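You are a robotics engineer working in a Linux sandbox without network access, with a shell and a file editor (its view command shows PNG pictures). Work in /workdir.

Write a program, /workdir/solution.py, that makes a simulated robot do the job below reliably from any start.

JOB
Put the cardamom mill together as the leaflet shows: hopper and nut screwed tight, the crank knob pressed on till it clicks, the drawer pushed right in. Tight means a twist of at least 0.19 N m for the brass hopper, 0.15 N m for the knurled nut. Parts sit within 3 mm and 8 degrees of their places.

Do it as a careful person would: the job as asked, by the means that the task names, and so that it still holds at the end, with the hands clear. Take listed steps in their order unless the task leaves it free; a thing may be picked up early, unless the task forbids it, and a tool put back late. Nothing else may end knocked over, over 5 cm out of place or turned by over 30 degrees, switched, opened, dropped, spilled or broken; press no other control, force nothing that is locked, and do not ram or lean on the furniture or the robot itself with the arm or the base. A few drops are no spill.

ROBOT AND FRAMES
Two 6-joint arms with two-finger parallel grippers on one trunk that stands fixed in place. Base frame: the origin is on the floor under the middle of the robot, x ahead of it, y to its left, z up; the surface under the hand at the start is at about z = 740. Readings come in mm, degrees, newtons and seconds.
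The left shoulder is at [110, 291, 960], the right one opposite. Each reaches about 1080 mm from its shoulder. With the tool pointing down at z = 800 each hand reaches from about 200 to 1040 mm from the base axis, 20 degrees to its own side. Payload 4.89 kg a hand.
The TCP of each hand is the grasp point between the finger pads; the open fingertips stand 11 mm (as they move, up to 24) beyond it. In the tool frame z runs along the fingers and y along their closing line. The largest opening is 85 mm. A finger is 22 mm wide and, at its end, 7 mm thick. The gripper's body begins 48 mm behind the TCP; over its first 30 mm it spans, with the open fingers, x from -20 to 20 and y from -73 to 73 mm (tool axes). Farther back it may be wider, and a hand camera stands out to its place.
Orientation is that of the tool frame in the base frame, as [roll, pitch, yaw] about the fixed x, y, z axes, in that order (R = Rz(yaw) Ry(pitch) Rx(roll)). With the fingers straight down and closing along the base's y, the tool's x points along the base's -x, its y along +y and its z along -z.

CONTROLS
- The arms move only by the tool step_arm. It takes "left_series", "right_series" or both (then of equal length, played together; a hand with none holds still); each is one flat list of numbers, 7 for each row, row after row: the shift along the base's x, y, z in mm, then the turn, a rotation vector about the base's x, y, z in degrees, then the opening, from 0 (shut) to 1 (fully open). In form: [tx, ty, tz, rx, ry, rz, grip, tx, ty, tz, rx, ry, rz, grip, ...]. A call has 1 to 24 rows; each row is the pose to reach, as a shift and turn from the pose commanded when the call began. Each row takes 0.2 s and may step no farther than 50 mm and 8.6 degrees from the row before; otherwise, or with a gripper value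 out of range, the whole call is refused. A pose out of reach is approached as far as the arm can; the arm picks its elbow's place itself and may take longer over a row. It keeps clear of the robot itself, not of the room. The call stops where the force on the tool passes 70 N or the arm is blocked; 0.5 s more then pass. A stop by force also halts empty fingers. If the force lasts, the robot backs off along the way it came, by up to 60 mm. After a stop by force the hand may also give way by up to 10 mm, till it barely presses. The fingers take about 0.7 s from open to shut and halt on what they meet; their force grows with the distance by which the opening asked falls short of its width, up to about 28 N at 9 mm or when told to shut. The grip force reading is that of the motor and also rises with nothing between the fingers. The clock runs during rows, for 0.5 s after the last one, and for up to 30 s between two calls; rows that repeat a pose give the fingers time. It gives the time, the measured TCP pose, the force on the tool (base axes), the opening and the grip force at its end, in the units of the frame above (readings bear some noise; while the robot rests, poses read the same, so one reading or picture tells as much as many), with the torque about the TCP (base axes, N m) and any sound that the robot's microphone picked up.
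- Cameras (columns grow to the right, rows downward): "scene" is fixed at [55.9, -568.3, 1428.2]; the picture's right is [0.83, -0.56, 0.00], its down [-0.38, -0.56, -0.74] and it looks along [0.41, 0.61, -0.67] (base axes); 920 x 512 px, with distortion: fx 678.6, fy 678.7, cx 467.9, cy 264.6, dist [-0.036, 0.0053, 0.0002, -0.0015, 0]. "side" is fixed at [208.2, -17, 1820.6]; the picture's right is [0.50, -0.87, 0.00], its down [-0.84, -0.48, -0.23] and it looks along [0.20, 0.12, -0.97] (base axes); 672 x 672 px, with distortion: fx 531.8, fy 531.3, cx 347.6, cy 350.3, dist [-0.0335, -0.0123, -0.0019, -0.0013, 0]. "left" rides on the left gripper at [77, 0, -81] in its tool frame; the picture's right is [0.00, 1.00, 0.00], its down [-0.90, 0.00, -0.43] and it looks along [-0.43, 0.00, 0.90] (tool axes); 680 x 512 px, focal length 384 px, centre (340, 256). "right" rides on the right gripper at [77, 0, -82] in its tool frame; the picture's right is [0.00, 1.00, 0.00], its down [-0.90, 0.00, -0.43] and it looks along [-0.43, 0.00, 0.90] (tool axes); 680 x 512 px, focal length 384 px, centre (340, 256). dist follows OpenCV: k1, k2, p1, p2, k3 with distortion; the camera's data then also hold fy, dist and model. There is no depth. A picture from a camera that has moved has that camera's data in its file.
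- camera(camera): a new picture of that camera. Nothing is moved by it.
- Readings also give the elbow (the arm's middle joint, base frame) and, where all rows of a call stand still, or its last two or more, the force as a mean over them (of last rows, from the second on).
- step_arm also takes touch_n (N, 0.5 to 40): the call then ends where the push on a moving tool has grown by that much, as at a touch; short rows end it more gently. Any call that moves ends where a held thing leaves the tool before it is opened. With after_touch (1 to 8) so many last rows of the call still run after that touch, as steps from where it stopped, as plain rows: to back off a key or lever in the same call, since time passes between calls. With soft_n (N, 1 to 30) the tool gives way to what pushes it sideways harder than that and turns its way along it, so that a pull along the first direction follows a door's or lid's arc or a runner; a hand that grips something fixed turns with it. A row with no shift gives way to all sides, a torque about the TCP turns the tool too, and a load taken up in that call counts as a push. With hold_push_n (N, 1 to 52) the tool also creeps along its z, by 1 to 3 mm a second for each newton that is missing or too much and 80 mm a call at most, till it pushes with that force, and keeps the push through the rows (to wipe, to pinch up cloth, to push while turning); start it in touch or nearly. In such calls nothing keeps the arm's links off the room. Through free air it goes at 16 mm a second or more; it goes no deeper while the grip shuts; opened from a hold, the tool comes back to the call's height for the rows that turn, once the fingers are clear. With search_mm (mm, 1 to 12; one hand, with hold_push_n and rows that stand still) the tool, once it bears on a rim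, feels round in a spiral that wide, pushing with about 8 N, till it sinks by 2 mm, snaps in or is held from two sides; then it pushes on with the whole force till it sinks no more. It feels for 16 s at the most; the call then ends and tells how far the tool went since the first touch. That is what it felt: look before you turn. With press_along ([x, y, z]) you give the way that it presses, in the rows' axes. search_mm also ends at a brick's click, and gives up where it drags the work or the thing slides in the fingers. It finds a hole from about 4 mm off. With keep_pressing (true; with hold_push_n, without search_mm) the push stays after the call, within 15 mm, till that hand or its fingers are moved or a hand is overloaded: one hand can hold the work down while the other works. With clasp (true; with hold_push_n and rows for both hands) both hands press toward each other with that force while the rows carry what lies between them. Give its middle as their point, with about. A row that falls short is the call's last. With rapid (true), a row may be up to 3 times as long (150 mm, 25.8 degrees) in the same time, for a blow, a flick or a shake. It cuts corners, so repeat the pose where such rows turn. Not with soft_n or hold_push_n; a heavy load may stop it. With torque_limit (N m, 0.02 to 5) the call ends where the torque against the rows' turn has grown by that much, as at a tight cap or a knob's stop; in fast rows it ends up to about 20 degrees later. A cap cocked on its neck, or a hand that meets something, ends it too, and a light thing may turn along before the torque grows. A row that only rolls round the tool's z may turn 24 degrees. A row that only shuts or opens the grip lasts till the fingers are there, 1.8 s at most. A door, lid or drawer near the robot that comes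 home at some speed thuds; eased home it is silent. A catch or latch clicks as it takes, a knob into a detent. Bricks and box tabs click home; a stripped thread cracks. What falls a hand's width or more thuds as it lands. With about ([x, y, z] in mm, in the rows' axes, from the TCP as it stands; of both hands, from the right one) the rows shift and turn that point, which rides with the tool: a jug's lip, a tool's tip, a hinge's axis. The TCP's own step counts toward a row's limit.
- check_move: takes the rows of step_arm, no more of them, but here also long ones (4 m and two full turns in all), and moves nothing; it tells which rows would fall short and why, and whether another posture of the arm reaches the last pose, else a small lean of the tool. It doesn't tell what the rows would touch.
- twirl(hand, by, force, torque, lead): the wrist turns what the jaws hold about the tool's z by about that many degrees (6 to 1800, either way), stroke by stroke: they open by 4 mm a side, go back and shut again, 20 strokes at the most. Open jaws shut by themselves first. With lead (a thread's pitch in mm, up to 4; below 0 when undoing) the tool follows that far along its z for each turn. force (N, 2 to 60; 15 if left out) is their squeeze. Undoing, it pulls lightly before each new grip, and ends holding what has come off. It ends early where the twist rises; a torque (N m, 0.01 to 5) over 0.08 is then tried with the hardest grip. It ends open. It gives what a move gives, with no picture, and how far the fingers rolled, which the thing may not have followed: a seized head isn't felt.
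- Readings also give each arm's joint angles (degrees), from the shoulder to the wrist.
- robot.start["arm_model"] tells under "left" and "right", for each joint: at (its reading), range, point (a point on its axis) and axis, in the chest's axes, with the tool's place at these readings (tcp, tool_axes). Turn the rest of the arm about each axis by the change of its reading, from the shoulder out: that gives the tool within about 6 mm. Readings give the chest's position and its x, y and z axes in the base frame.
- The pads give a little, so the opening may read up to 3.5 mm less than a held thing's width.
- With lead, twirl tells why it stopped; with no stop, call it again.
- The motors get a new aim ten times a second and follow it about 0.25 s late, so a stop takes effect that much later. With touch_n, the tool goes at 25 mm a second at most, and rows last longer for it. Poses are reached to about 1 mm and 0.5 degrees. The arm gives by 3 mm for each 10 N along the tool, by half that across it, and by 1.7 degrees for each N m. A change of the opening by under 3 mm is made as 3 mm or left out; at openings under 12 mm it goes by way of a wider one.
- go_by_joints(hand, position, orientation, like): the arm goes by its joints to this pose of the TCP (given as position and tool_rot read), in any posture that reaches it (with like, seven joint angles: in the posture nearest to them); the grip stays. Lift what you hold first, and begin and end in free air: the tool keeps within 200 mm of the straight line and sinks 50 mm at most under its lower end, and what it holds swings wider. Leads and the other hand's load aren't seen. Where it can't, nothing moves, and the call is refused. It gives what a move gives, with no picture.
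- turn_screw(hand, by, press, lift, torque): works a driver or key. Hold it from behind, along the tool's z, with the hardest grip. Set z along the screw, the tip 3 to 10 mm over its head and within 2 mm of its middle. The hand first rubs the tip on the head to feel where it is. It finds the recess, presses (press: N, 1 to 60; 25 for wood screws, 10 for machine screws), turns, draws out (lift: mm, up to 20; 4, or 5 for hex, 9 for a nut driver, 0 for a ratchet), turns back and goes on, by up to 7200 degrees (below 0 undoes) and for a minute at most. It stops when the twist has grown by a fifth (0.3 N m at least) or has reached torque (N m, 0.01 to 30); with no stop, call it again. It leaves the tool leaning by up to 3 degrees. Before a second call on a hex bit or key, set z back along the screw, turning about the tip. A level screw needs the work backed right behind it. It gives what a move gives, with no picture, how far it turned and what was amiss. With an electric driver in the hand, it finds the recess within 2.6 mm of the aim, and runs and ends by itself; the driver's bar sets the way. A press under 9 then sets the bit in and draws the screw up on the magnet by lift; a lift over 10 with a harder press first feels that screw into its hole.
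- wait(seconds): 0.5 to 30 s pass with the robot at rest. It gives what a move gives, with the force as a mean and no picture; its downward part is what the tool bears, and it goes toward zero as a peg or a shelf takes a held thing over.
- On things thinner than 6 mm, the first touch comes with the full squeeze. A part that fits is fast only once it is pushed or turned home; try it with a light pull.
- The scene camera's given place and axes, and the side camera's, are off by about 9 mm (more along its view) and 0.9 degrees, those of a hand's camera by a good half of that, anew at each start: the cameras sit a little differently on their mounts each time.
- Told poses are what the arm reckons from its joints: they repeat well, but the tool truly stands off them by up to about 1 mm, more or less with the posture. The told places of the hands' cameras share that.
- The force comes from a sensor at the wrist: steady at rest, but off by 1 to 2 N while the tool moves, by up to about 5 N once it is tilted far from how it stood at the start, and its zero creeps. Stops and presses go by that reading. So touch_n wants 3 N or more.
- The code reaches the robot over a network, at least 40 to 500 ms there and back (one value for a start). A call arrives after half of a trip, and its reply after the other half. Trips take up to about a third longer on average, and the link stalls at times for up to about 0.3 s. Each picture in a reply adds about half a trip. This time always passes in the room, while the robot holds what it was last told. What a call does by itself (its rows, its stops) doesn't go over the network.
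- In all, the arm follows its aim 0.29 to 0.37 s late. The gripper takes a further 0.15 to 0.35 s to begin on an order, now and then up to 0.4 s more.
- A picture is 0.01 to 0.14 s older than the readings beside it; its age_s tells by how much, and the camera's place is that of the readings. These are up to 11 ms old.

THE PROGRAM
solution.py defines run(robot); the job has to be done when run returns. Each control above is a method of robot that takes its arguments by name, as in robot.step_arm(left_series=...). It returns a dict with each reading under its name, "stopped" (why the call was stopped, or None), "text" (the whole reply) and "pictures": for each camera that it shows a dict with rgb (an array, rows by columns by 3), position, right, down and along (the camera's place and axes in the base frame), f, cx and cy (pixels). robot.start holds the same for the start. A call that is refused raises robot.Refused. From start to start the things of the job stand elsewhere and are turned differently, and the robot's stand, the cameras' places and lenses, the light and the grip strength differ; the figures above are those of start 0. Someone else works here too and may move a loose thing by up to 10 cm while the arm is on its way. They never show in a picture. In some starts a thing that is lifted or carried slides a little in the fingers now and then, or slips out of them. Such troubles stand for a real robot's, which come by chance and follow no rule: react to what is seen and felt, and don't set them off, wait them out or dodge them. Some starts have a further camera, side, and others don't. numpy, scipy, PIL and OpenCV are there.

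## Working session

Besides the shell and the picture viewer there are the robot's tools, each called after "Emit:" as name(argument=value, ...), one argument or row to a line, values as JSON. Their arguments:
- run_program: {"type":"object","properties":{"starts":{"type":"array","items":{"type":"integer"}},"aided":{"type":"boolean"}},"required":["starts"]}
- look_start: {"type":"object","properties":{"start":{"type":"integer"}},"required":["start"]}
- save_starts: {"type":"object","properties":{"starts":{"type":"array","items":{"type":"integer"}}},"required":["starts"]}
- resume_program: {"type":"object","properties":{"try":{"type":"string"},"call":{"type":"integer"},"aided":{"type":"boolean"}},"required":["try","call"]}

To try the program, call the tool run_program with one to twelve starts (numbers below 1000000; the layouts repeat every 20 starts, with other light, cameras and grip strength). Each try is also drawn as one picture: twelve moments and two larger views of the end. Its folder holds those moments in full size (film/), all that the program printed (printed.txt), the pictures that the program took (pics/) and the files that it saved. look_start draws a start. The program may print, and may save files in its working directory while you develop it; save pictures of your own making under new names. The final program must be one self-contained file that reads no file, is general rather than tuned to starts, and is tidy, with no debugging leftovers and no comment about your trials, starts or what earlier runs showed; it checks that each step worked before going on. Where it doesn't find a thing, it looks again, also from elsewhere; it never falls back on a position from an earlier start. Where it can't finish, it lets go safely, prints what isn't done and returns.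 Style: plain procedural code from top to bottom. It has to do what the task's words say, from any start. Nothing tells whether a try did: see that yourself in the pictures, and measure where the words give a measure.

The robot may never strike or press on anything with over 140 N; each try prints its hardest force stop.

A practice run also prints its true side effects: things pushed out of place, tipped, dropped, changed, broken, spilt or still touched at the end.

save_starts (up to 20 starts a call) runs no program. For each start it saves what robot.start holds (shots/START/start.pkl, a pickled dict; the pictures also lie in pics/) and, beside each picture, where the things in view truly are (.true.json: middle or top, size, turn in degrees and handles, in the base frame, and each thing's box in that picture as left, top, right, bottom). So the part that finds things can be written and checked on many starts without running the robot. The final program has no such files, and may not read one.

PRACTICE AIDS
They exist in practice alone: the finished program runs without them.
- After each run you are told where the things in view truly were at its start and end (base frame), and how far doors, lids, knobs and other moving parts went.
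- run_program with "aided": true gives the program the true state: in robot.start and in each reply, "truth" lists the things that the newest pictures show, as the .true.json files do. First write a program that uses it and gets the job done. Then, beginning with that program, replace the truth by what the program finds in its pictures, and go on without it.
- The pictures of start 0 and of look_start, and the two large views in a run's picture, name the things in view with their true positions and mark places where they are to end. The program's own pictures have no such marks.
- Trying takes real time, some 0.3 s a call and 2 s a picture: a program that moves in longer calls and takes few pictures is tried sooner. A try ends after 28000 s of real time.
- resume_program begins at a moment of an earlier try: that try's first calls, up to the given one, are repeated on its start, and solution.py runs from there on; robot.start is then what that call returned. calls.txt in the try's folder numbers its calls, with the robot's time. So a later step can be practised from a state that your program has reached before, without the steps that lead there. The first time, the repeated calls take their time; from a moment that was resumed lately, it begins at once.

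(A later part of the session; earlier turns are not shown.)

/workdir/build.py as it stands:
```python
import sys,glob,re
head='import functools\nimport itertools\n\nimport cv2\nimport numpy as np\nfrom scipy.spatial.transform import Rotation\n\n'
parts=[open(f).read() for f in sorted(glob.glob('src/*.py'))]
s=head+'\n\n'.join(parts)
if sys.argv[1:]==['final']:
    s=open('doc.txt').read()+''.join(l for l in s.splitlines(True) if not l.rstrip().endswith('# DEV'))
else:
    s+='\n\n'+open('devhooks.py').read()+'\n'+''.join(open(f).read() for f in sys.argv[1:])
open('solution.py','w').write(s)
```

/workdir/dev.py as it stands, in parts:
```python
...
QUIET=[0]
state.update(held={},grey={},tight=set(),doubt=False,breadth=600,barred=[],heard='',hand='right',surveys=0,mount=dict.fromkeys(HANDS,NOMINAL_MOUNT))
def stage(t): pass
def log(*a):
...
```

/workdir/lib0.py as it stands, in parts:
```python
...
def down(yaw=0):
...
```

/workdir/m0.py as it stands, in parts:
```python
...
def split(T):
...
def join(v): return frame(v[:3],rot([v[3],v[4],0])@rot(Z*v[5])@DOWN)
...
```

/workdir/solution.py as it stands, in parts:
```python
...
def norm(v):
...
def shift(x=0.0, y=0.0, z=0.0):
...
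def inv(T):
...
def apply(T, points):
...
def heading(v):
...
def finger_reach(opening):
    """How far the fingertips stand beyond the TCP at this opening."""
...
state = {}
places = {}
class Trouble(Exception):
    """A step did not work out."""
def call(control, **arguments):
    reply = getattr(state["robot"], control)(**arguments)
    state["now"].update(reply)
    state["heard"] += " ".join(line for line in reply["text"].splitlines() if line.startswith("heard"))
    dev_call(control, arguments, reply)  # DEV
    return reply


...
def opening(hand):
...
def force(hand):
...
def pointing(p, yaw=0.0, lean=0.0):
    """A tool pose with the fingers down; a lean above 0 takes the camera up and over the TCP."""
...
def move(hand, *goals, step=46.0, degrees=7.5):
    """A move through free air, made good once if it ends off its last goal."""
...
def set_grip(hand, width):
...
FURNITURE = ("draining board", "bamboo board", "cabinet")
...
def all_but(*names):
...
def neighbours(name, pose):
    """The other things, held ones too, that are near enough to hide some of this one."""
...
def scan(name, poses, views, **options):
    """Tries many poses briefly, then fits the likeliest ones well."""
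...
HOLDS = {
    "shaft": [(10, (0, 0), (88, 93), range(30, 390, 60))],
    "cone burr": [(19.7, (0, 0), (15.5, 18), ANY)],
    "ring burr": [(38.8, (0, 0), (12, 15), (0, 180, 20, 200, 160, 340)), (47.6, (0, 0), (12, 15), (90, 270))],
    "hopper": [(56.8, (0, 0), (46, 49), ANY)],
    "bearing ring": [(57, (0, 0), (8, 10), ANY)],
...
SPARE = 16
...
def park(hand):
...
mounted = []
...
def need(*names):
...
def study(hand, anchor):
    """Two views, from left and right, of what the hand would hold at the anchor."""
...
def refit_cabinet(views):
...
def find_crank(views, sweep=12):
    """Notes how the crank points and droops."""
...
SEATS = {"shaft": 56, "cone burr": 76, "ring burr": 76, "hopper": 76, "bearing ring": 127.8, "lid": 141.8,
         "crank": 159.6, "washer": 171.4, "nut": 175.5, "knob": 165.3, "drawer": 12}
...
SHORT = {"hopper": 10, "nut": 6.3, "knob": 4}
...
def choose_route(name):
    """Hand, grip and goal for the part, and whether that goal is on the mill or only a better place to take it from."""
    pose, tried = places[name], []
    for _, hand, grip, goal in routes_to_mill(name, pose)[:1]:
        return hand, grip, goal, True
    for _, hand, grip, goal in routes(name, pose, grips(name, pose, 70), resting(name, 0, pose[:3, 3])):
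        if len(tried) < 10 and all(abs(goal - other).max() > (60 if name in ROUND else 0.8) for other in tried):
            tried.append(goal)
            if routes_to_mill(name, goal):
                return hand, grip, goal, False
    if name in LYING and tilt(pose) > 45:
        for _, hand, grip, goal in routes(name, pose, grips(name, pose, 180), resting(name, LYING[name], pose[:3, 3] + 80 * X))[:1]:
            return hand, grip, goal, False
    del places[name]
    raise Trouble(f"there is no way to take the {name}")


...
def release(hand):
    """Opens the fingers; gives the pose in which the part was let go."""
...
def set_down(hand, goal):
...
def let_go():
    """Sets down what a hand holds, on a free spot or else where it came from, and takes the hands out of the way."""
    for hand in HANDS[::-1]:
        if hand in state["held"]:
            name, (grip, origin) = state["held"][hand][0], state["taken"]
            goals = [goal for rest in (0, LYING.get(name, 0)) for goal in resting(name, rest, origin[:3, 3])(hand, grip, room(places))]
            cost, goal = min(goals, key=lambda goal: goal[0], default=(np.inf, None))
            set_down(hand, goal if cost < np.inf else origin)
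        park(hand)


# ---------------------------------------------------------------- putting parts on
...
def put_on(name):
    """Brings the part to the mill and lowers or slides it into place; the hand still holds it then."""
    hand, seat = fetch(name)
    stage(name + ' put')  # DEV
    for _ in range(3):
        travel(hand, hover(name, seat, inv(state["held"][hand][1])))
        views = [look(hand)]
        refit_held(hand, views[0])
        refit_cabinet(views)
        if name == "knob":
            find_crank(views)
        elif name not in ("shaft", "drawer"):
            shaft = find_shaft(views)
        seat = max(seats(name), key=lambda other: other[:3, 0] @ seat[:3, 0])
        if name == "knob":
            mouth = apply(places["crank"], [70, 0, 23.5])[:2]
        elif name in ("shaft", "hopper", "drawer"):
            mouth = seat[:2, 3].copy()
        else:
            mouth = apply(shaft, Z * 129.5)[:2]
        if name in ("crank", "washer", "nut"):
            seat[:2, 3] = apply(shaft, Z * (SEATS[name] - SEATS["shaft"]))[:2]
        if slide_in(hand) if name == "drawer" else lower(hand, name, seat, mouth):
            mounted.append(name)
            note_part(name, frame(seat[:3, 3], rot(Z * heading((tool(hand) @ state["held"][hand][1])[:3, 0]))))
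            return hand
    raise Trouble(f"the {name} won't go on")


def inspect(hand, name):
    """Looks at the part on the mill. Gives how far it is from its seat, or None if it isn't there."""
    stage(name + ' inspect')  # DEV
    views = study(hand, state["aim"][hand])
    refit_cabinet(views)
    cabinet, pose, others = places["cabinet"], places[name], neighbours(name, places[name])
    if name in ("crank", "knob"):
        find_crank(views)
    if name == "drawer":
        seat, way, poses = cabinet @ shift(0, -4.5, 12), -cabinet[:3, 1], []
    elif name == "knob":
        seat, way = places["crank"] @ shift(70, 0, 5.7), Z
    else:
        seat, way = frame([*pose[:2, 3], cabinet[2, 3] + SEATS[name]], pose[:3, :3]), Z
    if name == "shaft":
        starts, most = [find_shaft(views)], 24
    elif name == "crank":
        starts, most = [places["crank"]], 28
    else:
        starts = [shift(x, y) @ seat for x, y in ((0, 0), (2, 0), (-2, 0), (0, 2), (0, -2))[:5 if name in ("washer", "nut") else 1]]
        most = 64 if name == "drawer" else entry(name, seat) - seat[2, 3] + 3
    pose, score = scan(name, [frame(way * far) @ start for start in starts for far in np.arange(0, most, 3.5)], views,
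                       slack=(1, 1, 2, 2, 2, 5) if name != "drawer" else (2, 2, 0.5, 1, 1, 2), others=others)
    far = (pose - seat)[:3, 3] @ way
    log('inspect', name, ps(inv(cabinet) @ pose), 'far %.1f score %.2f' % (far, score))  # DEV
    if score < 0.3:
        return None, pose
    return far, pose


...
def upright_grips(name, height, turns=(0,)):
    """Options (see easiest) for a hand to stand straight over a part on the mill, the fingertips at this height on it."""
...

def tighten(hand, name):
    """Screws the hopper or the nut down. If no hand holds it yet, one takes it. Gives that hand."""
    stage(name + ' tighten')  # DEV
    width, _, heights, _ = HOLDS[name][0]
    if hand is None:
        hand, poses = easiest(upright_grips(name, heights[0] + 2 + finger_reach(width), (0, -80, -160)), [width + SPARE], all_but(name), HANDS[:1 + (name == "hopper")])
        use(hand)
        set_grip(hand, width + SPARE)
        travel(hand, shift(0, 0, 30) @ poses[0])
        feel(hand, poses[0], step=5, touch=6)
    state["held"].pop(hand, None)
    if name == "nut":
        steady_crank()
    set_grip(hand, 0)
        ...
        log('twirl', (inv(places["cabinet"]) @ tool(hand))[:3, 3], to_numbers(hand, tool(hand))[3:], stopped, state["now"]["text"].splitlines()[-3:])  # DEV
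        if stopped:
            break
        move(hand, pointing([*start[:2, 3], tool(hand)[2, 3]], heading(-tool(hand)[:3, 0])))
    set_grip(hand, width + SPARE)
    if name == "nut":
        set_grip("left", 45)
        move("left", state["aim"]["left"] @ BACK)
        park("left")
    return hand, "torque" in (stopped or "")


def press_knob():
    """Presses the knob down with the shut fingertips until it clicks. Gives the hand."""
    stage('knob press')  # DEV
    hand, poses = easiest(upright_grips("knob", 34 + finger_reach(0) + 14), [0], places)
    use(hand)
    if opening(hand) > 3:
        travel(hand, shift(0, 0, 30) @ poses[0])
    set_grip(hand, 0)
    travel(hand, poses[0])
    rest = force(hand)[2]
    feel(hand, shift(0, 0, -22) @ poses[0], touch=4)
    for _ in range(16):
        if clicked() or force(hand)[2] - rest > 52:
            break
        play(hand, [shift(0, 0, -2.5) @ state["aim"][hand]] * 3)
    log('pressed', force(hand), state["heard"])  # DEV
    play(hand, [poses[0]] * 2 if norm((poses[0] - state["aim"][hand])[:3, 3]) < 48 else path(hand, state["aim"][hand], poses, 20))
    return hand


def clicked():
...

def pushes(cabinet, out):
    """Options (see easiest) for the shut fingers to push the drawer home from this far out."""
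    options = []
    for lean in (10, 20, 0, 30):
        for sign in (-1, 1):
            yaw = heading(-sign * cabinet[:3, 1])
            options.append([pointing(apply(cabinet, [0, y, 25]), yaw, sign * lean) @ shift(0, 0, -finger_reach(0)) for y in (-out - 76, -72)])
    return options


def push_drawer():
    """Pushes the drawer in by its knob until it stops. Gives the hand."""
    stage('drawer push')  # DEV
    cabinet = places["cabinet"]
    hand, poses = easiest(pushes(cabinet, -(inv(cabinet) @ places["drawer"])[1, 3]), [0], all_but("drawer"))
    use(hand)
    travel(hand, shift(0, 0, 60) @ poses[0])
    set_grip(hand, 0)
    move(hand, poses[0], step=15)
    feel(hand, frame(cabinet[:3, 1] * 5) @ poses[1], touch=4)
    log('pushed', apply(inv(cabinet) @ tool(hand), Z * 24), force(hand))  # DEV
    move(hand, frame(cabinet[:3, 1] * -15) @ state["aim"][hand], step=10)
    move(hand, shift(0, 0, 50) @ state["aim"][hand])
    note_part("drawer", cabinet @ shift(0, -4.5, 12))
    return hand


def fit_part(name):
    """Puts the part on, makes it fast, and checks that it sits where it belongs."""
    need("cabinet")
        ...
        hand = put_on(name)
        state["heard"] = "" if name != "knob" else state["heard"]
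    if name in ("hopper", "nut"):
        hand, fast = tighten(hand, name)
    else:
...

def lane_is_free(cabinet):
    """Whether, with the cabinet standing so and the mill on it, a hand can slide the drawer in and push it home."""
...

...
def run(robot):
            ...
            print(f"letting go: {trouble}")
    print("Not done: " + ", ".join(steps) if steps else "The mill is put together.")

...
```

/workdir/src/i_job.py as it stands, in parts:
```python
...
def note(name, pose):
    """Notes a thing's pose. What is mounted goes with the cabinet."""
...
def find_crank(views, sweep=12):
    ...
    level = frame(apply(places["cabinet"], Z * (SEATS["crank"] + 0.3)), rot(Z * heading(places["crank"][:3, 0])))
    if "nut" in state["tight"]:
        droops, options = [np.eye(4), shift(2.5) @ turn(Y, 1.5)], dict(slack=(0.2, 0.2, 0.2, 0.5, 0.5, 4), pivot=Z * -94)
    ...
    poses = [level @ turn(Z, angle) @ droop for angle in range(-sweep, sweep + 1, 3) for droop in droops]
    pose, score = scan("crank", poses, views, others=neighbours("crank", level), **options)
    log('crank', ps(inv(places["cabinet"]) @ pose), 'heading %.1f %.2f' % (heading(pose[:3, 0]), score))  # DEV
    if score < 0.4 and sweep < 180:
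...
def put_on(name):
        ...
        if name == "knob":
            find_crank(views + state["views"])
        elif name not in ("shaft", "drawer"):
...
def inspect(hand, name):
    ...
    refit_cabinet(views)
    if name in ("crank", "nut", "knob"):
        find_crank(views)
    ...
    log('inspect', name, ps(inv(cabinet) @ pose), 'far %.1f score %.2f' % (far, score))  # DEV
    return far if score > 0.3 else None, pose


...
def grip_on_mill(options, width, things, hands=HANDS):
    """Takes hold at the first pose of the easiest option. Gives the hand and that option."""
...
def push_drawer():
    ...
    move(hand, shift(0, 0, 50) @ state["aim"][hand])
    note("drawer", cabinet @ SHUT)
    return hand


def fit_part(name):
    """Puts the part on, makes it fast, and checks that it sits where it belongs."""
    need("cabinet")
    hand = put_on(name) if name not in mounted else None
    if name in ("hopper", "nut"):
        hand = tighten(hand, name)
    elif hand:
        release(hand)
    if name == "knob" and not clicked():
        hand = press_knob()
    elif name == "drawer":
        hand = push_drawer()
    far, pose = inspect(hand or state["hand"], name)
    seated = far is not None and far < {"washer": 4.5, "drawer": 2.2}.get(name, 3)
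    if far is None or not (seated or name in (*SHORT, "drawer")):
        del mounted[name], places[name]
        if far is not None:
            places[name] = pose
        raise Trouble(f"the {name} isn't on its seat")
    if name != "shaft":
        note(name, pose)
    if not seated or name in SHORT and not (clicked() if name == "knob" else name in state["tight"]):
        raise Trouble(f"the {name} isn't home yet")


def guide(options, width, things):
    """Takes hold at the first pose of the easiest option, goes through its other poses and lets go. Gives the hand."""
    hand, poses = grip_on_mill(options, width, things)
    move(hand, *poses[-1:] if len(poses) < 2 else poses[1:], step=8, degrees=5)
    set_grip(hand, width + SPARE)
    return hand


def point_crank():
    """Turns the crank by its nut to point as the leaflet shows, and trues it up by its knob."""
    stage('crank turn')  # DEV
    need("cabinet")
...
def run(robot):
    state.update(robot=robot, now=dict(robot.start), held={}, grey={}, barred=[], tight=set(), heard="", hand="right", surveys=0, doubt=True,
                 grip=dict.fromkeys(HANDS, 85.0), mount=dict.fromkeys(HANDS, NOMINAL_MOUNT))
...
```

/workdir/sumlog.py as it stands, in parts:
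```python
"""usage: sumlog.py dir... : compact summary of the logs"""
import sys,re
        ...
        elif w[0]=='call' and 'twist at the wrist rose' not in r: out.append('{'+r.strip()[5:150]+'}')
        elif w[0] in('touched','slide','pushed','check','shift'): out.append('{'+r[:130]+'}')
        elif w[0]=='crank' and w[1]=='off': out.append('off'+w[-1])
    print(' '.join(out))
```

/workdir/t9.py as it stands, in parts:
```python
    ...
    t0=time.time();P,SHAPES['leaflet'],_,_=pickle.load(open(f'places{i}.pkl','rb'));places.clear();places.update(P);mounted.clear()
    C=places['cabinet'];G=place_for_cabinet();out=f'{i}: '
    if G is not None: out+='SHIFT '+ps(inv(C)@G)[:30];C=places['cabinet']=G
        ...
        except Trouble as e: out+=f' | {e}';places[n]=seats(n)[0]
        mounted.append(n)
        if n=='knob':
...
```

```bash
cd /workdir && cat > ed.py <<'E'
def sub(p,old,new,n=1):
    s=open(p).read()
    assert s.count(old)>=1,(p,old)
    assert n!=1 or s.count(old)==1,(p,old,s.count(old))
    open(p,'w').write(s.replace(old,new))
def between(p,a,b,new):
    s=open(p).read();i=s.index(a);j=s.index(b,i+1) if b else len(s)
    open(p,'w').write(s[:i]+new+s[j:])
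C,D,E_,F,G,H,J=['src/'+x+'.py' for x in 'c_models d_fit e_arm f_cal g_find h_plan i_job'.split()]
E
python3 - <<'E'
from ed import *
sub(E_,'''    state["heard"] += " ".join(line for line in reply["text"].splitlines() if line.startswith("heard"))
''','''    if any(line.startswith("heard") and ("snap" in line or "click" in line) for line in reply["text"].splitlines()):
        state["fast"].add("knob")
''')
sub(J,'state["tight"]','state["fast"]',0)
sub(J,'''        state["heard"] = ""
''','''        state["fast"].discard(name)
''')
sub(J,'find_crank(views + state["views"])','find_crank(views)')
sub(J,'''    pose, score = scan("crank", poses, views, others=neighbours("crank", level), **options)
''','''    others = neighbours("crank", level)
    kept = scan("crank", [places["crank"]], views, slack=(0.7, 0.7, 0.5, 0.4, 0.4, 1), others=others)
    swept = scan("crank", poses, views, others=others, **options)
    pose, score = swept if swept[1] > kept[1] + 0.04 else kept
    log('kept/swept', *(f"| {apply(inv(places['cabinet']) @ p, [70, 0, 23.5])} {s:.2f}" for p, s in (kept, swept)))  # DEV
''')
sub(J,'''            set_down(hand, goal if cost < np.inf else origin)
''','''            set_down(hand, goal if cost < np.inf else origin)
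        elif opening(hand) > state["grip"][hand] + 3:
            set_grip(hand, opening(hand) + SPARE)
''')
sub(J,'''            return hand
    raise Trouble(f"the {name} won't go on")''','''            return
    raise Trouble(f"the {name} won't go on")''')
between(J,'def inspect','    if name in ("crank", "nut", "knob"):','''def view_mill():
    """Looks from both sides at where the hand has just worked."""
    views = study(state["hand"], state["aim"][state["hand"]])
    refit_cabinet(views)
    return views


def inspect(name):
    """Tells whether the part on the mill is on its seat. If it has to be taken again, it no longer counts as mounted."""
    stage(name + ' inspect')  # DEV
    views = view_mill()
''')
sub(J,'''    return far if score > 0.3 else None, pose
''','''    seated = far < {"washer": 4.5, "drawer": 2.2}.get(name, 3)
    if score < 0.3 or not (seated or name in (*SHORT, "drawer")):
        del mounted[name], places[name]
        if score > 0.3:
            note(name, pose)
        raise Trouble(f"the {name} isn't on its seat")
    if name != "shaft":
        note(name, pose)
    return seated
''')
sub(J,'''def tighten(hand, name):
    """Screws the hopper or the nut down. If no hand holds it, one takes it. Gives that hand."""''','''def tighten(name):
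    """Screws the hopper or the nut down. If no hand holds it, one takes it."""''')
sub(J,'''    width, _, heights, _ = HOLDS[name][0]
    if hand:
''','''    hand, (width, _, heights, _) = state["hand"], HOLDS[name][0]
    if hand in state["held"]:
''')
sub(J,'''        park("left")
    return hand
''','''        park("left")
''')
sub(J,'until it clicks. Gives the hand."""','until it clicks."""')
sub(J,'if clicked() or force','if "knob" in state["fast"] or force')
between(J,"    log('pressed'",'def pushes','''    log('pressed', force(hand))  # DEV
    move(hand, poses[0], step=20)


''')
sub(J,'until it stops. Gives the hand."""','until it stops."""')
between(J,'''    note("drawer", cabinet @ SHUT)''','def lane_is_free','''    note("drawer", cabinet @ SHUT)


def fit_part(name):
    """Puts the part on, makes it fast, and checks that it sits where it belongs."""
    need("cabinet")
    if name not in mounted:
        put_on(name)
    if name not in ("hopper", "nut") and state["held"]:
        release(state["hand"])
    for _ in range(3):
        if name in SHORT and name not in state["fast"]:
            press_knob() if name == "knob" else tighten(name)
        elif name == "drawer":
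            push_drawer()
        seated = inspect(name)
        if seated and (name in state["fast"] or name not in SHORT):
            return
        if name != "knob":
            state["fast"].discard(name)
    if not seated:
        raise Trouble(f"the {name} won't go home")


def guide(options, width, things):
    """Takes hold at the first pose of the easiest option, goes through its other poses and lets go."""
    hand, poses = grip_on_mill(options, width, things)
    if len(poses) > 1:
        move(hand, *poses[1:], step=8, degrees=5)
    set_grip(hand, width + SPARE)


def point_crank():
    """Turns the crank by its nut to point as the leaflet shows, and trues it up by its knob."""
    stage('crank turn')  # DEV
    need("cabinet")
    level = shift(0, 0, SEATS["crank"])
    for allowed in (1.2, 1.6, 2, 2.5):
        cabinet = places["cabinet"]
        angle, miss = -heading(mounted["knob"][:3, 3]), (places["knob"] - cabinet @ level @ KNOB)[:2, 3]
        log('crank off by %.1f' % angle, miss)  # DEV
        if norm(miss) < allowed:
            return
        if norm(miss) > 7:
            point = apply(cabinet, Z * (SEATS["nut"] + 5 + finger_reach(25.6)))
            guide(upright_grips(point, (0, angle / 2, angle)), 25.6, all_but("nut"))
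        else:
            point = apply(cabinet @ level @ KNOB, Z * (20 + finger_reach(28)))
            guide([[pointing(point, heading(miss) + side)] for side in (90, -90)], 28, all_but("knob"))
        note("crank", places["cabinet"] @ level)
        note("knob", places["crank"] @ KNOB)
        views = view_mill()
        find_crank(views)
        note("knob", scan("knob", [places["knob"]], views, slack=(1, 1, 1, 1, 1, 5))[0])


''')
sub(J,'tight=set(), heard="", ','fast=set(), ')
sub(J,'''    print("Not done: " + ", ".join(steps) if steps else "The mill is put together.")''','''    steps += [f"{name} made fast" for name in SHORT if name not in state["fast"] and name not in steps]
    print("Not done: " + ", ".join(steps) if steps else "The mill is put together.")''')
sub('dev.py','tight=set()','fast=set()')
sub('t9.py','mounted.append(n)','mounted[n]=inv(C)@places[n]')
sub('t9.py',"    C=places['cabinet'];G=","    state['breadth']=max([600] + [abs(places[name][1, 3]) + 390 for name in FURNITURE if name in places])\n    C=places['cabinet'];G=")
sub('sumlog.py',"elif w[0]=='crank' and w[1]=='off': out.append('off'+w[-1])","elif w[0]=='crank' and w[1]=='off': out.append('off'+' '.join(w[3:]))\n        elif w[0]=='cabinet' and 'moved' in w and float(w[w.index('moved')-1])<0.55: out.append('cab'+w[w.index('moved')-1])")
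sub('sumlog.py',"elif w[0] in('touched','slide','pushed','check','shift')","elif w[0]=='slide': out.append('y'+re.findall(r'-?[\\d.]+',r)[1])\n        elif w[0] in('touched','check','shift')")
E
python3 build.py && python3 -m pyflakes solution.py 2>/dev/null | head; export OMP_NUM_THREADS=1 OPENBLAS_NUM_THREADS=1; (python3 t9.py 0 1 2 3 4 5 6 7 8 9 > /tmp/a.txt 2>&1 & python3 t9.py 10 11 12 13 14 15 16 17 18 19 > /tmp/b.txt 2>&1; wait); cat /tmp/a.txt /tmp/b.txt | cut -c1-330
```

```text
0:  | shaf r 0/0 | cone r 0/0 f26 | ring l 0/0 f31 | hopp l 1/0 | bear l 1/0 | lid l 10/10 | cran r 8/10 | wash r 2/0 | nut r 2/0 | knob r 0/0 fork +++ | draw r 10/10 push left 10 7s
1:  | shaf r 0/0 | cone r 1/0 f26 | ring l 0/0 f31 | hopp l 1/0 | bear l 1/0 | lid l 0/0 | cran r 5/10 | wash r 8/0 | nut r 1/0 | knob r 44/40 fork +++ | draw r 10/10 push left 10 5s
2:  | shaf r 0/0 | cone r STAGE 48/50 c0.6 | cone r 0/0 f26 | ring l 0/0 f31 | hopp l 15/0 | bear l 1/0 | lid l 0/0 | cran r 8/0 | wash r 3/0 | nut r 4/0 | knob r 0/0 fork +++ | draw r 10/10 push right 10 8s
3: SHIFT [-0. 40.  0.] yaw -12.0 tilt [ | shaf r 0/0 | cone r 0/0 f26 | ring l 1/0 f31 | hopp l 1/0 | bear l 1/0 | lid l 1/0 | cran r 21/20 c1.0 | wash r 1/0 | nut r 0/0 | knob r STAGE 45/70 | knob r 0/0 fork +++ | draw l STAGE 0/0 | draw r 0/0 push right 10 10s
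4:  | shaf r 0/0 | cone r 2/0 f26 | ring l 9/30 f3 | hopp l 1/0 | bear l 0/0 | lid l 1/0 | cran r 10/10 c1.0 | wash r 2/0 | nut r 2/0 | knob r STAGE 42/70 | knob r 0/0 fork +++ | draw l 10/10 push left 10 9s
5:  | shaf r 0/0 | cone r 1/0 f26 | ring l 1/0 f31 | hopp l 1/0 | bear l 1/0 | lid l 1/0 | cran r 2/10 | wash r 3/0 | nut r 2/0 | knob r 23/60 fork +++ | draw r 10/10 push right 10 5s
6:  | shaf r 0/0 | cone r 1/0 f26 | ring l 1/0 f31 | hopp l 10/0 | bear l 1/0 | lid l 17/0 | cran r 8/0 | wash r 3/0 | nut r 2/0 | knob r 0/0 fork +++ | draw r 10/10 push right 10 7s
7:  | shaf r 0/0 | cone r 0/0 f26 | ring l 1/0 f31 | hopp l 1/0 | bear l 1/0 | lid l 1/0 | cran r 0/0 | wash r 3/0 | nut r 2/0 | knob r 44/40 fork +++ | draw l 10/10 push left 10 5s
8: SHIFT [-0. 20.  0.] yaw -12.0 tilt [ | shaf l 0/0 | cone r 1/0 f26 | ring l 0/0 f31 | hopp l 0/0 | bear r 0/0 | lid l 1/0 | cran r 1/0 c1.0 | wash r 1/0 | nut r 2/0 | knob r 23/60 fork +++ | draw r 3/10 push right 10 6s
9:  | shaf r 0/0 | cone r 1/0 f26 | ring l 1/0 c1.25 f29 | hopp l 1/0 | bear l 0/0 | lid l 0/0 | cran r 0/0 | wash r 3/0 | nut r 1/0 | knob r 23/60 c0.6 fork +++ | draw r 10/10 push right 10 4s
10:  | shaf r 0/0 | cone r 3/30 | ring l 1/0 f31 | hopp l 1/0 | bear l 1/0 | lid l 0/0 | cran r 20/20 c1.0 | wash r 2/0 | nut r 2/0 | knob r 46/40 fork +++ | draw r 10/10 push right 10 5s
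11:  | shaf r 0/0 | cone r 1/0 f26 | ring l 0/0 f31 | hopp l 1/0 | bear l 0/0 | lid l 0/0 | cran r 9/0 c0.5 | wash r 6/0 | nut r 1/0 | knob r 1/0 fork +++ | draw r 10/10 push right 10 6s
12:  | shaf r 0/0 | cone r 0/0 f26 | ring l 1/0 f31 | hopp l 1/0 | bear l 0/0 | lid l 12/0 | cran r 10/10 c1.0 | wash r 5/0 | nut r 2/0 | knob r 43/40 fork +++ | draw l 10/10 push left 10 6s
13:  | shaf r 0/0 | cone r 0/0 f26 | ring l 19/30 f3 | hopp l 16/0 | bear l 2/0 | lid l 0/0 | cran r 0/0 | wash r 7/0 | nut r 4/0 | knob r 35/50 fork +++ | draw l 10/10 push left 10 5s
14:  | shaf r 0/0 | cone r STAGE 39/60 c0.6 | cone r 0/0 f26 | ring l 17/30 f3 | hopp l 1/0 | bear l 0/0 | lid l 0/0 | cran r 1/0 c1.0 | wash r 4/0 | nut r 1/0 | knob r 0/0 fork +++ | draw l 0/0 push left 10 8s
15:  | shaf l 0/0 | cone r 1/0 f26 | ring l 0/0 f31 | hopp l 1/0 | bear l 1/0 | lid l 8/10 | cran l 3/0 | wash l 2/0 | nut r 2/0 | knob r 2/0 fork +++ | draw r 0/0 push left 10 7s
16:  | shaf r 0/0 | cone r 1/0 f26 | ring r 0/0 f31 | hopp l 19/0 | bear l 1/0 | lid l 0/0 | cran r 7/0 c1.0 | wash r 5/0 | nut r 2/0 | knob r 24/60 c0.6 fork +++ | draw r 10/10 push right 10 5s
17:  | shaf r 0/0 | cone r 0/0 f26 | ring l 32/30 f3 | hopp l 10/0 | bear l 0/0 | lid l 12/0 | cran r 0/0 c1.0 | wash r 1/0 | nut r 1/0 | knob l 34/50 fork +++ | draw l 10/10 push left 10 5s
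18:  | shaf r 0/0 | cone r STAGE 37/60 c0.6 | cone r 30/30 | ring r 16/30 f3 | hopp l 0/0 | bear l 0/0 | lid l 18/0 | cran r 0/0 | wash r 1/0 | nut r 4/0 | knob r STAGE 11/70 | knob r 0/0 fork +++ | draw r 10/10 push right 10 11s
19:  | shaf r 10/10 | cone r 10/10 f26 | ring l 30/30 | hopp l 1/0 | bear l 21/0 | lid l 0/0 | cran r 1/0 | wash r 1/0 | nut r 2/0 | knob r 34/50 fork +++ | draw r 10/10 push right 10 5s
```

```bash
cd /workdir && python3 - <<'E'
import ast,builtins,sys
src=open('solution.py').read();t=ast.parse(src)
import symtable
g=set(dir(builtins))
st=symtable.symtable(src,'s','exec');g|={s.get_name() for s in st.get_symbols() if s.is_assigned() or s.is_imported() or s.is_namespace()}
def walk(s):
    for x in s.get_symbols():
        if x.is_global() and x.is_referenced() and x.get_name() not in g: print('undefined',s.get_name(),x.get_name())
    for c in s.get_children(): walk(c)
walk(st)
E
cat > chk.py <<'E'
import builtins,symtable,re
src=open('solution.py').read()
g=set(dir(builtins))
st=symtable.symtable(src,'s','exec');own={s.get_name() for s in st.get_symbols() if s.is_assigned() or s.is_imported() or s.is_namespace()};g|=own
def walk(s):
    for x in s.get_symbols():
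        if x.is_global() and x.is_referenced() and x.get_name() not in g: print('undefined',s.get_name(),x.get_name())
    for c in s.get_children(): walk(c)
walk(st)
for n in own:
    if len(re.findall(r'\b'+n+r'\b',src))<2: print('unused',n)
E
python3 chk.py
```

```text
unused run
unused os
unused json
```

Emit:
run_program(
  starts=[43,48,58,44,53,59],
)

```text
start 43: the program ran to its end; ended at 1159 s after 579 calls; force stops 0; side effects: none; picture: runs/028_start43/film.png
truly, at the start (base frame, mm): mill cabinet middle [677.0, -21.0, 783.0], turned 67.0 degrees; mill shaft middle [715.0, -183.0, 815.0], turned -90.0 degrees; cone burr middle [705.0, -352.0, 753.0], turned 105.0 degrees; ring burr middle [714.0, 188.0, 761.0], turned -88.0 degrees; bearing ring middle [642.0, 213.0, 757.0], turned 7.0 degrees; hopper lid middle [607.0, 314.0, 755.0], turned -13.0 degrees; crank arm middle [515.0, -324.0, 752.0], turned 1.0 degrees; thick washer middle [565.0, -183.0, 760.0], turned -90.0 degrees; mill drawer middle [487.0, 222.0, 767.0], turned 151.0 degrees; brass hopper middle [712.0, 281.0, 779.0], turned 92.0 degrees; knurled nut middle [566.0, -251.0, 757.0], turned -50.0 degrees; crank knob middle [643.0, -321.0, 758.0], turned -86.0 degrees; bamboo board middle [608.0, 233.0, 745.0], turned -88.0 degrees; draining board middle [605.0, -225.0, 753.0], turned -90.0 degrees
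truly, at the end (base frame, mm): mill cabinet middle [641.0, -5.0, 783.0], turned 46.0 degrees; mill shaft middle [641.0, -4.0, 861.0], turned 39.0 degrees; cone burr middle [641.0, -4.0, 829.0], turned 107.0 degrees; ring burr middle [640.0, -5.0, 827.0], turned -134.0 degrees; bearing ring middle [641.0, -4.0, 875.0], turned 45.0 degrees; hopper lid middle [641.0, -4.0, 887.0], turned 30.0 degrees; crank arm middle [665.0, 21.0, 911.0], turned 46.0 degrees; thick washer middle [642.0, -3.0, 914.0], turned -116.0 degrees; mill drawer middle [652.0, -15.0, 771.0], turned 46.0 degrees; brass hopper middle [641.0, -5.0, 845.0], turned 135.0 degrees; knurled nut middle [642.0, -3.0, 923.0], turned -52.0 degrees; crank knob middle [690.0, 47.0, 922.0], turned 81.0 degrees
ring burr: the ring burr isn't on its seat
crank: the crank isn't on its seat
knob: the knob slipped out
drawer: the drawer isn't where it was
The mill is put together.

start 48: the program ran to its end; ended at 973 s after 456 calls; force stops 0; side effects: none; picture: runs/028_start48/film.png
truly, at the start (base frame, mm): mill cabinet middle [522.0, 63.0, 783.0], turned -6.0 degrees; mill shaft middle [515.0, -83.0, 815.0], turned -90.0 degrees; cone burr middle [473.0, -246.0, 753.0], turned -47.0 degrees; ring burr middle [563.0, 456.0, 751.0], turned -167.0 degrees; bearing ring middle [273.0, 345.0, 757.0], turned -97.0 degrees; hopper lid middle [465.0, 505.0, 745.0], turned -48.0 degrees; crank arm middle [556.0, -224.0, 752.0], turned 0.0 degrees; thick washer middle [365.0, -83.0, 760.0], turned -90.0 degrees; mill drawer middle [305.0, 231.0, 766.0], turned -161.0 degrees; brass hopper middle [510.0, 380.0, 779.0], turned 90.0 degrees; knurled nut middle [403.0, -155.0, 757.0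], turned 10.0 degrees; crank knob middle [396.0, -244.0, 753.0], turned 140.0 degrees; bamboo board middle [405.0, 335.0, 745.0], turned -90.0 degrees; leaflet middle [742.0, 46.0, 873.0], turned -95.0 degrees; draining board middle [405.0, -125.0, 753.0], turned -90.0 degrees
truly, at the end (base frame, mm): mill cabinet middle [527.0, 85.0, 783.0], turned -25.0 degrees; mill shaft middle [528.0, 85.0, 861.0], turned 148.0 degrees; cone burr middle [527.0, 86.0, 829.0], turned -145.0 degrees; ring burr middle [527.0, 85.0, 827.0], turned 154.0 degrees; bearing ring middle [528.0, 86.0, 875.0], turned 156.0 degrees; hopper lid middle [528.0, 85.0, 887.0], turned -19.0 degrees; crank arm middle [560.0, 70.0, 911.0], turned -25.0 degrees; thick washer middle [529.0, 85.0, 914.0], turned -163.0 degrees; mill drawer middle [520.0, 72.0, 771.0], turned -25.0 degrees; brass hopper middle [527.0, 85.0, 845.0], turned 131.0 degrees; knurled nut middle [529.0, 85.0, 923.0], turned -64.0 degrees; crank knob middle [592.0, 55.0, 922.0], turned 121.0 degrees
bearing ring: the right arm can't get there
bearing ring: the right arm can't get there
bearing ring: the right arm can't get there
bearing ring: the right arm can't get there
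The mill is put together.

start 58: the program ran to its end; ended at 1208 s after 534 calls; force stops 0; side effects: none; picture: runs/028_start58/film.png
truly, at the start (base frame, mm): mill cabinet middle [449.0, -59.0, 783.0], turned -85.0 degrees; mill shaft middle [515.0, -233.0, 815.0], turned -90.0 degrees; cone burr middle [369.0, -386.0, 752.0], turned -26.0 degrees; ring burr middle [565.0, 155.0, 758.0], turned 55.0 degrees; bearing ring middle [425.0, 137.0, 757.0], turned -90.0 degrees; hopper lid middle [416.0, 286.0, 753.0], turned 80.0 degrees; crank arm middle [539.0, -322.0, 762.0], turned 47.0 degrees; thick washer middle [365.0, -233.0, 760.0], turned -90.0 degrees; mill drawer middle [280.0, 157.0, 767.0], turned 25.0 degrees; brass hopper middle [510.0, 230.0, 779.0], turned 90.0 degrees; knurled nut middle [454.0, -275.0, 757.0], turned -1.0 degrees; crank knob middle [428.0, -390.0, 753.0], turned -31.0 degrees; leaflet middle [734.0, -152.0, 873.0], turned -84.0 degrees; bamboo board middle [405.0, 185.0, 745.0], turned -90.0 degrees; draining board middle [405.0, -275.0, 753.0], turned -90.0 degrees
truly, at the end (base frame, mm): mill cabinet middle [452.0, -59.0, 783.0], turned -95.0 degrees; mill shaft middle [452.0, -61.0, 861.0], turned 78.0 degrees; cone burr middle [452.0, -60.0, 829.0], turned -98.0 degrees; ring burr middle [452.0, -60.0, 827.0], turned -93.0 degrees; bearing ring middle [453.0, -61.0, 875.0], turned -89.0 degrees; hopper lid middle [453.0, -61.0, 887.0], turned 43.0 degrees; crank arm middle [450.0, -96.0, 911.0], turned -95.0 degrees; thick washer middle [453.0, -62.0, 914.0], turned 110.0 degrees; mill drawer middle [437.0, -58.0, 771.0], turned -94.0 degrees; brass hopper middle [452.0, -59.0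, 845.0], turned 150.0 degrees; knurled nut middle [452.0, -62.0, 923.0], turned -135.0 degrees; crank knob middle [447.0, -132.0, 921.0], turned 48.0 degrees
ring burr: the ring burr isn't on its seat
The mill is put together.

start 44: the program ran to its end; ended at 1049 s after 469 calls; force stops 0; side effects: none; picture: runs/028_start44/film.png
truly, at the start (base frame, mm): mill cabinet middle [493.0, -4.0, 783.0], turned -161.0 degrees; mill shaft middle [515.0, -183.0, 815.0], turned -90.0 degrees; cone burr middle [366.0, -332.0, 753.0], turned 6.0 degrees; ring burr middle [562.0, 168.0, 759.0], turned -155.0 degrees; bearing ring middle [442.0, 183.0, 757.0], turned -59.0 degrees; hopper lid middle [383.0, 308.0, 755.0], turned 110.0 degrees; crank arm middle [312.0, -286.0, 762.0], turned -106.0 degrees; thick washer middle [365.0, -183.0, 760.0], turned -90.0 degrees; mill drawer middle [267.0, 148.0, 767.0], turned -94.0 degrees; brass hopper middle [519.0, 258.0, 779.0], turned 83.0 degrees; knurled nut middle [434.0, -215.0, 757.0], turned -172.0 degrees; crank knob middle [476.0, -323.0, 757.0], turned -85.0 degrees; leaflet middle [742.0, -5.0, 873.0], turned -96.0 degrees; draining board middle [405.0, -225.0, 753.0], turned -90.0 degrees; bamboo board middle [410.0, 225.0, 745.0], turned -97.0 degrees
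truly, at the end (base frame, mm): mill cabinet middle [493.0, -5.0, 783.0], turned -172.0 degrees; mill shaft middle [493.0, -5.0, 861.0], turned -179.0 degrees; cone burr middle [493.0, -5.0, 829.0], turned 112.0 degrees; ring burr middle [493.0, -5.0, 827.0], turned -173.0 degrees; bearing ring middle [493.0, -4.0, 875.0], turned 8.0 degrees; hopper lid middle [493.0, -5.0, 887.0], turned 134.0 degrees; crank arm middle [459.0, -9.0, 912.0], turned -172.0 degrees; thick washer middle [492.0, -5.0, 914.0], turned 19.0 degrees; mill drawer middle [491.0, 10.0, 771.0], turned -172.0 degrees; brass hopper middle [493.0, -5.0, 845.0], turned 116.0 degrees; knurled nut middle [493.0, -5.0, 923.0], turned -13.0 degrees; crank knob middle [423.0, -14.0, 923.0], turned -6.0 degrees
nut: the grip on the nut failed
The mill is put together.

start 53: the program ran to its end; ended at 907 s after 439 calls; force stops 0; side effects: none; picture: runs/028_start53/film.png
truly, at the start (base frame, mm): mill cabinet middle [618.0, 28.0, 783.0], turned -170.0 degrees; mill shaft middle [615.0, -133.0, 815.0], turned -90.0 degrees; cone burr middle [499.0, -280.0, 753.0], turned -16.0 degrees; ring burr middle [666.0, 228.0, 757.0], turned 115.0 degrees; bearing ring middle [540.0, 262.0, 757.0], turned 15.0 degrees; hopper lid middle [494.0, 345.0, 755.0], turned 171.0 degrees; crank arm middle [386.0, -263.0, 762.0], turned -33.0 degrees; thick washer middle [465.0, -133.0, 760.0], turned -90.0 degrees; mill drawer middle [391.0, 285.0, 767.0], turned -166.0 degrees; brass hopper middle [576.0, 376.0, 776.0], turned -77.0 degrees; knurled nut middle [541.0, -167.0, 757.0], turned -107.0 degrees; crank knob middle [549.0, -230.0, 763.0], turned -92.0 degrees; draining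 board middle [505.0, -175.0, 753.0], turned -90.0 degrees; bamboo board middle [506.0, 270.0, 745.0], turned -93.0 degrees; leaflet middle [838.0, 138.0, 873.0], turned -88.0 degrees
truly, at the end (base frame, mm): mill cabinet middle [618.0, 29.0, 783.0], turned 179.0 degrees; mill shaft middle [618.0, 29.0, 861.0], turned 172.0 degrees; cone burr middle [618.0, 29.0, 829.0], turned 103.0 degrees; ring burr middle [618.0, 30.0, 827.0], turned -179.0 degrees; bearing ring middle [618.0, 30.0, 875.0], turned 3.0 degrees; hopper lid middle [618.0, 30.0, 887.0], turned -134.0 degrees; crank arm middle [583.0, 29.0, 912.0], turned 179.0 degrees; thick washer middle [618.0, 29.0, 914.0], turned 9.0 degrees; mill drawer middle [618.0, 44.0, 771.0], turned 179.0 degrees; brass hopper middle [618.0, 29.0, 845.0], turned -22.0 degrees; knurled nut middle [617.0, 29.0, 923.0], turned 23.0 degrees; crank knob middle [547.0, 30.0, 923.0], turned -34.0 degrees
hopper: the hopper isn't where it was
The mill is put together.

start 59: the program ran to its end; ended at 1004 s after 473 calls; force stops 0; side effects: none; picture: runs/028_start59/film.png
truly, at the start (base frame, mm): mill cabinet middle [759.0, -30.0, 783.0], turned 9.0 degrees; mill shaft middle [843.0, -188.0, 815.0], turned -93.0 degrees; cone burr middle [802.0, -361.0, 753.0], turned -112.0 degrees; ring burr middle [830.0, 194.0, 761.0], turned 113.0 degrees; bearing ring middle [543.0, 140.0, 755.0], turned 155.0 degrees; hopper lid middle [686.0, 389.0, 745.0], turned 94.0 degrees; crank arm middle [619.0, -361.0, 752.0], turned -22.0 degrees; thick washer middle [693.0, -181.0, 760.0], turned -93.0 degrees; mill drawer middle [662.0, 195.0, 767.0], turned -106.0 degrees; brass hopper middle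 [810.0, 308.0, 779.0], turned -44.0 degrees; knurled nut middle [738.0, -172.0, 757.0], turned -73.0 degrees; crank knob middle [800.0, -301.0, 763.0], turned -95.0 degrees; bamboo board middle [695.0, 232.0, 745.0], turned -92.0 degrees; draining board middle [731.0, -225.0, 753.0], turned -93.0 degrees
truly, at the end (base frame, mm): mill cabinet middle [759.0, -28.0, 783.0], turned 9.0 degrees; mill shaft middle [760.0, -28.0, 861.0], turned -177.0 degrees; cone burr middle [759.0, -28.0, 829.0], turned -170.0 degrees; ring burr middle [759.0, -28.0, 827.0], turned -169.0 degrees; bearing ring middle [760.0, -28.0, 875.0], turned -169.0 degrees; hopper lid middle [760.0, -28.0, 887.0], turned 124.0 degrees; crank arm middle [794.0, -22.0, 911.0], turned 10.0 degrees; thick washer middle [761.0, -27.0, 914.0], turned -156.0 degrees; mill drawer middle [761.0, -43.0, 771.0], turned 9.0 degrees; brass hopper middle [759.0, -28.0, 845.0], turned -162.0 degrees; knurled nut middle [761.0, -28.0, 923.0], turned -146.0 degrees; crank knob middle [830.0, -16.0, 922.0], turned 107.0 degrees
drawer: the drawer slipped out
The mill is put together.
```

```bash
cd /workdir && python3 sumlog.py runs/028_start{43,48,58,44,53,59} | cut -c1-300
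```

```text
##### runs/028_start43 [1151 v128 c334] ins

  <survey 0> 
  53 v12 cabinet: {shift cabinet by [ 0. 40.  0.] yaw -12.0 tilt [-0.  0.]} 
  117 v15 cabinet: 
  134 v17 shaft: c.61 R c.56 h.69/.70 z75.4 z75.5 z55.4 far0.2(.62) 
  182 v23 cone: c.57 R c.52 h.52/.54 z101.7 far-0.0(.54) 
  226 v29 ring: c.70 L c.72 h.62/.64 z107.1 far5.7(.48) 
   !!! 270 v35 ring burr the ring burr isn't on its seat 
  276 v35 ring: c.69 L c.65 h.73/.74 z77.2 far0.3(.66) 
  317 v41 hopper: c.76 L c.71 h.59/.59 z83.1 far1.6(.69) 
  414 v47 bearing: c.70 L c.75 h.73/.73 z128.5 far1.2(.68) 
  454 v53 lid: c.76 L c.81 h.77/.78 z142.9 far0.9(.85) 
  490 v59 crank: c.61 R c.69 h.60/.63 z161.2 far3.1(.65) 
   !!! 530 v65 crank the crank isn't on its seat 
  536 v65 crank: c.59 R c.71 h.74/.78 z160.7 far1.2(.61) 
  569 v71 washer: c.67 R c.63 h.68/.70 z175.3 far1.8(.64) 
  602 v77 nut: c.57 R c.56 h.60/.61 z182.0 far0.2(.59) 
  830 v84 knob: c.78 R(stage) c.74 {step_arm stopped in row 18 (right hand): the held thing left the tool; the commanded pose is now the measured one []} 
   !!! 859 v87 knob the knob slipped out 
  <survey 863> 
  911 v99 knob: c.72 R c.69 h.71/.78 z181.5 z181.3 z180.2 z180.3 z167.1 {step_arm None ['heard: snap']} far-1.6(.73) 
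  989 v105 crank: off-37.8 [-40.91 21.99] off-0.3 [0.08 0.56] 
  1009 v108 drawer: c.09 
   !!! 1016 v110 drawer the drawer isn't where it was 
  <survey 1022> 
  1069 v122 drawer: c.67 L c.72 h.65/.65 y-52.24 far0.5(.59)
##### runs/028_start48 [966 v91 c264] inspe

  <survey 0> 
  55 v12 cabinet: {shift cabinet by [ 0. 20.  0.] yaw -12.0 tilt [-0.  0.]} 
  119 v15 cabinet: 
  133 v17 shaft: c.73 L c.65 h.66/.67 z55.9 far0.5(.67) 
  170 v23 cone: c.62 R c.62 h.56/.56 z102.6 far0.6(.66) 
  219 v29 ring: c.73 L c.76 h.63/.63 z107.0 far0.8(.66) 
  264 v35 hopper: c.72 L c.67 h.48/.59 z86.5 far1.0(.72) 
  367 v41 bearing: {check right hand would fall short: row 15, 16, 17, 18 (row 15: the arm would meet the other arm; short by 43.0 mm and 0.0 degrees;} 
   !!! 374 v41 bearing ring the right arm can't get there 
  374 v41 bearing: {check right hand would fall short: row 19 (row 19: the arm would meet the other arm; short by 35.0 mm and 0.0 degrees; no clear po} 
   !!! 374 v41 bearing ring the right arm can't get there 
  374 v41 bearing: {check right hand would fall short: row 17, 18 (row 17: the arm would meet the other arm; short by 6.0 mm and 0.0 degrees; no clear} 
   !!! 374 v41 bearing ring the right arm can't get there 
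  374 v41 bearing: {check right hand would fall short: row 15, 16, 17, 18 (row 15: the arm would meet the other arm; short by 47.0 mm and 0.0 degrees;} 
   !!! 374 v41 bearing ring the right arm can't get there 
  374 v41 bearing: c.64 R c.64 h.60/.60 z128.5 far0.9(.62) 
  420 v47 lid: c.82 L c.82 h.73/.75 z143.4 far1.2(.81) 
  464 v53 crank: c.70 R c.74 h.57/.61 z160.4 far1.7(.68) 
  505 v59 washer: c.71 R c.69 h.71/.72 z175.2 far1.8(.63) 
  539 v65 nut: c.66 R c.68 h.58/.60 z181.9 {twirl it turns too hard, or the strokes slip, at about 0.23 N m []} far0.3(.59) {step_arm stopped in row 3 (right hand): the torque grew by the amount asked; the commanded pose is now the measured one []} far0.4(.62) 
  812 v76 knob: c.84 L c.79 h.75/.78 z167.9 {step_arm None ['heard: snap']} far-0.6(.72) 
  876 v82 crank: off-101.7 [-44.78 100.6 ] off0.3 [ 0.09 -0.46] 
  900 v85 drawer: c.69 L c.74 h.73/.73 y-85.36 y-84.15 y-52.28 far0.5(.58)
##### runs/028_start58 [1203 v105 c321] ins

  <survey 0> 
  61 v12 cabinet: 
  110 v14 shaft: c.63 R c.68 h.71/.74 z56.0 far0.3(.73) 
  150 v20 cone: c.68 R(stage) c.68 
  193 v23 cone: c.63 R c.66 h.58/.61 z102.0 far0.4(.61) 
  242 v29 ring: c.76 R c.73 h.60/.61 z84.7 z84.9 z85.8 z86.0 z85.9 z85.7 z85.0 z86.2 z86.7 z86.3 z85.9 z85.9 z86.0 z86.2 z86.1 far10.3(.76) 
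   !!! 348 v35 ring burr the ring burr isn't on its seat 
  354 v35 ring: c.72 R c.73 h.77/.78 z80.1 far0.0(.69) 
  413 v41 hopper: c.66 L c.66 h.48/.48 z82.7 far0.4(.60) 
  524 v47 bearing: c.65 L c.67 h.64/.64 z128.4 far0.6(.68) 
  571 v53 lid: c.75 L c.72 h.71/.72 z142.7 far0.9(.77) 
  618 v59 crank: c.66 R c.73 h.71/.74 z161.0 far1.0(.66) 
  664 v65 washer: c.72 R c.62 h.76/.77 z175.1 far0.6(.76) 
  705 v71 nut: c.63 R c.66 h.63/.64 z182.1 far0.2(.62) 
  942 v78 knob: c.80 R(stage) c.80 
  982 v81 knob: c.80 R c.77 h.76/.86 z167.5 {step_arm None ['heard: snap']} far-0.9(.72) 
  1046 v87 crank: off-178.6 [ 11.05 142.89] off0.6 [-0.87 -2.33] off0.6 [-0.86 -2.54] off0.4 [-0.68 -2.81] 
  1139 v99 drawer: c.69 R c.71 h.74/.74 y-52. far-0.7(.66)
##### runs/028_start44 [1044 v102 c272] ins

  <survey 0> 
  58 v12 cabinet: 
  101 v14 shaft: c.64 R c.58 h.74/.74 z56.7 far0.5(.62) 
  147 v20 cone: c.59 R c.63 h.54/.55 z101.9 far0.1(.64) 
  197 v26 ring: c.68 L c.66 h.59/.59 z77.4 far0.5(.68) 
  250 v32 hopper: c.65 L c.60 h.44/.46 z82.4 far0.4(.62) 
  357 v38 bearing: c.61 L c.60 h.61/.61 z128.0 far0.7(.61) 
  400 v44 lid: c.74 L c.73 h.67/.67 z143.3 far1.1(.78) 
  441 v50 crank: c.68 R c.74 h.62/.62 z161.1 far0.6(.67) 
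  489 v56 washer: c.70 R c.63 h.67/.68 z174.4 far1.5(.71) 
  530 v62 nut: c.66 R c.70 
   !!! 551 v65 nut the grip on the nut failed 
  <survey 556> 
  607 v77 nut: c.66 R c.64 h.64/.66 z182.3 far0.3(.61) 
  841 v84 knob: c.80 R(stage) c.78 
  886 v87 knob: c.76 R c.75 h.75/.81 z181.2 z180.9 z181.2 z166.8 {step_arm None ['heard: snap']} far-0.9(.67) 
  962 v93 crank: off108.1 [82.32 81.13] off-0.1 [ 0.15 -0.14] 
  986 v96 drawer: c.65 L c.65 h.67/.67 y-52.24 far1.3(.56)
##### runs/028_start53 [902 v98 c252] inspe

  <survey 0> 
  51 v12 cabinet: 
  94 v14 shaft: c.65 R c.65 h.76/.76 z56.1 far0.3(.66) 
  133 v20 cone: c.61 R c.60 h.60/.61 z102.0 far0.5(.62) 
  178 v26 ring: c.70 L c.67 h.57/.58 z79.8 far0.1(.76) 
  227 v32 hopper: c.11 
   !!! 235 v34 hopper the hopper isn't where it was 
  <survey 239> 
  283 v46 hopper: c.70 L c.62 h.48/.48 z82.7 far0.7(.60) 
  388 v52 bearing: c.73 L c.70 h.68/.69 z128.7 far0.8(.63) 
  429 v58 lid: c.73 L c.77 h.73/.74 z143.8 far1.8(.81) 
  465 v64 crank: c.71 R c.72 h.76/.77 z161.4 far0.9(.69) 
  505 v70 washer: c.74 R c.73 h.70/.71 z173.9 far1.3(.76) 
  538 v76 nut: c.69 R c.66 h.64/.65 z182.9 far1.0(.65) 
  762 v83 knob: c.78 R c.78 h.74/.88 z183.3 z183.6 z167.2 {step_arm None ['heard: snap']} far-0.3(.68) 
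  827 v89 crank: off99.6 [82.74 71.47] off-0.6 [ 0.11 -0.68] 
  849 v92 drawer: c.63 L c.68 h.71/.71 y-51.72 far0.4(.56)
##### runs/028_start59 [998 v101 c275] insp

  <survey 0> 
  54 v12 cabinet: 
  104 v14 shaft: c.65 R c.69 h.71/.71 z55.8 far0.1(.59) 
  144 v20 cone: c.53 R c.57 h.56/.59 z101.6 far0.9(.55) 
  188 v26 ring: c.67 L c.71 h.62/.63 z77.9 far0.6(.73) 
  239 v32 hopper: c.66 L c.67 h.42/.56 z85.2 far0.7(.66) 
  352 v38 bearing: c.62 L c.70 h.68/.68 z132.0 z132.5 z133.2 z132.3 z132.1 z132.3 z128.6 far0.9(.66) 
  412 v44 lid: c.82 L c.84 h.74/.75 z143.1 far1.6(.79) 
  451 v50 crank: c.62 R c.77 h.73/.74 z160.7 far1.0(.59) 
  493 v56 washer: c.71 R c.68 h.54/.56 z174.6 far1.2(.57) 
  529 v62 nut: c.64 R c.62 h.64/.65 z181.2 far1.5(.55) 
  747 v69 knob: c.67 R c.69 h.83/.86 z167.0 {step_arm None ['heard: snap']} far-0.3(.74) 
  810 v75 crank: off-78.4 [-66.1 61.48] off-0.6 [2.17 1.13] off-0.4 [1.09 0.69] 
  855 v80 drawer: c.56 R c.64 {step_arm stopped in row 9 (right hand): the held thing left the tool; the commanded pose is now the measured one []} 
   !!! 877 v83 drawer the drawer slipped out 
  <survey 882> 
  930 v95 drawer: c.60 R c.64 h.71/.71 y-52.11 far-0.1(.52)
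```

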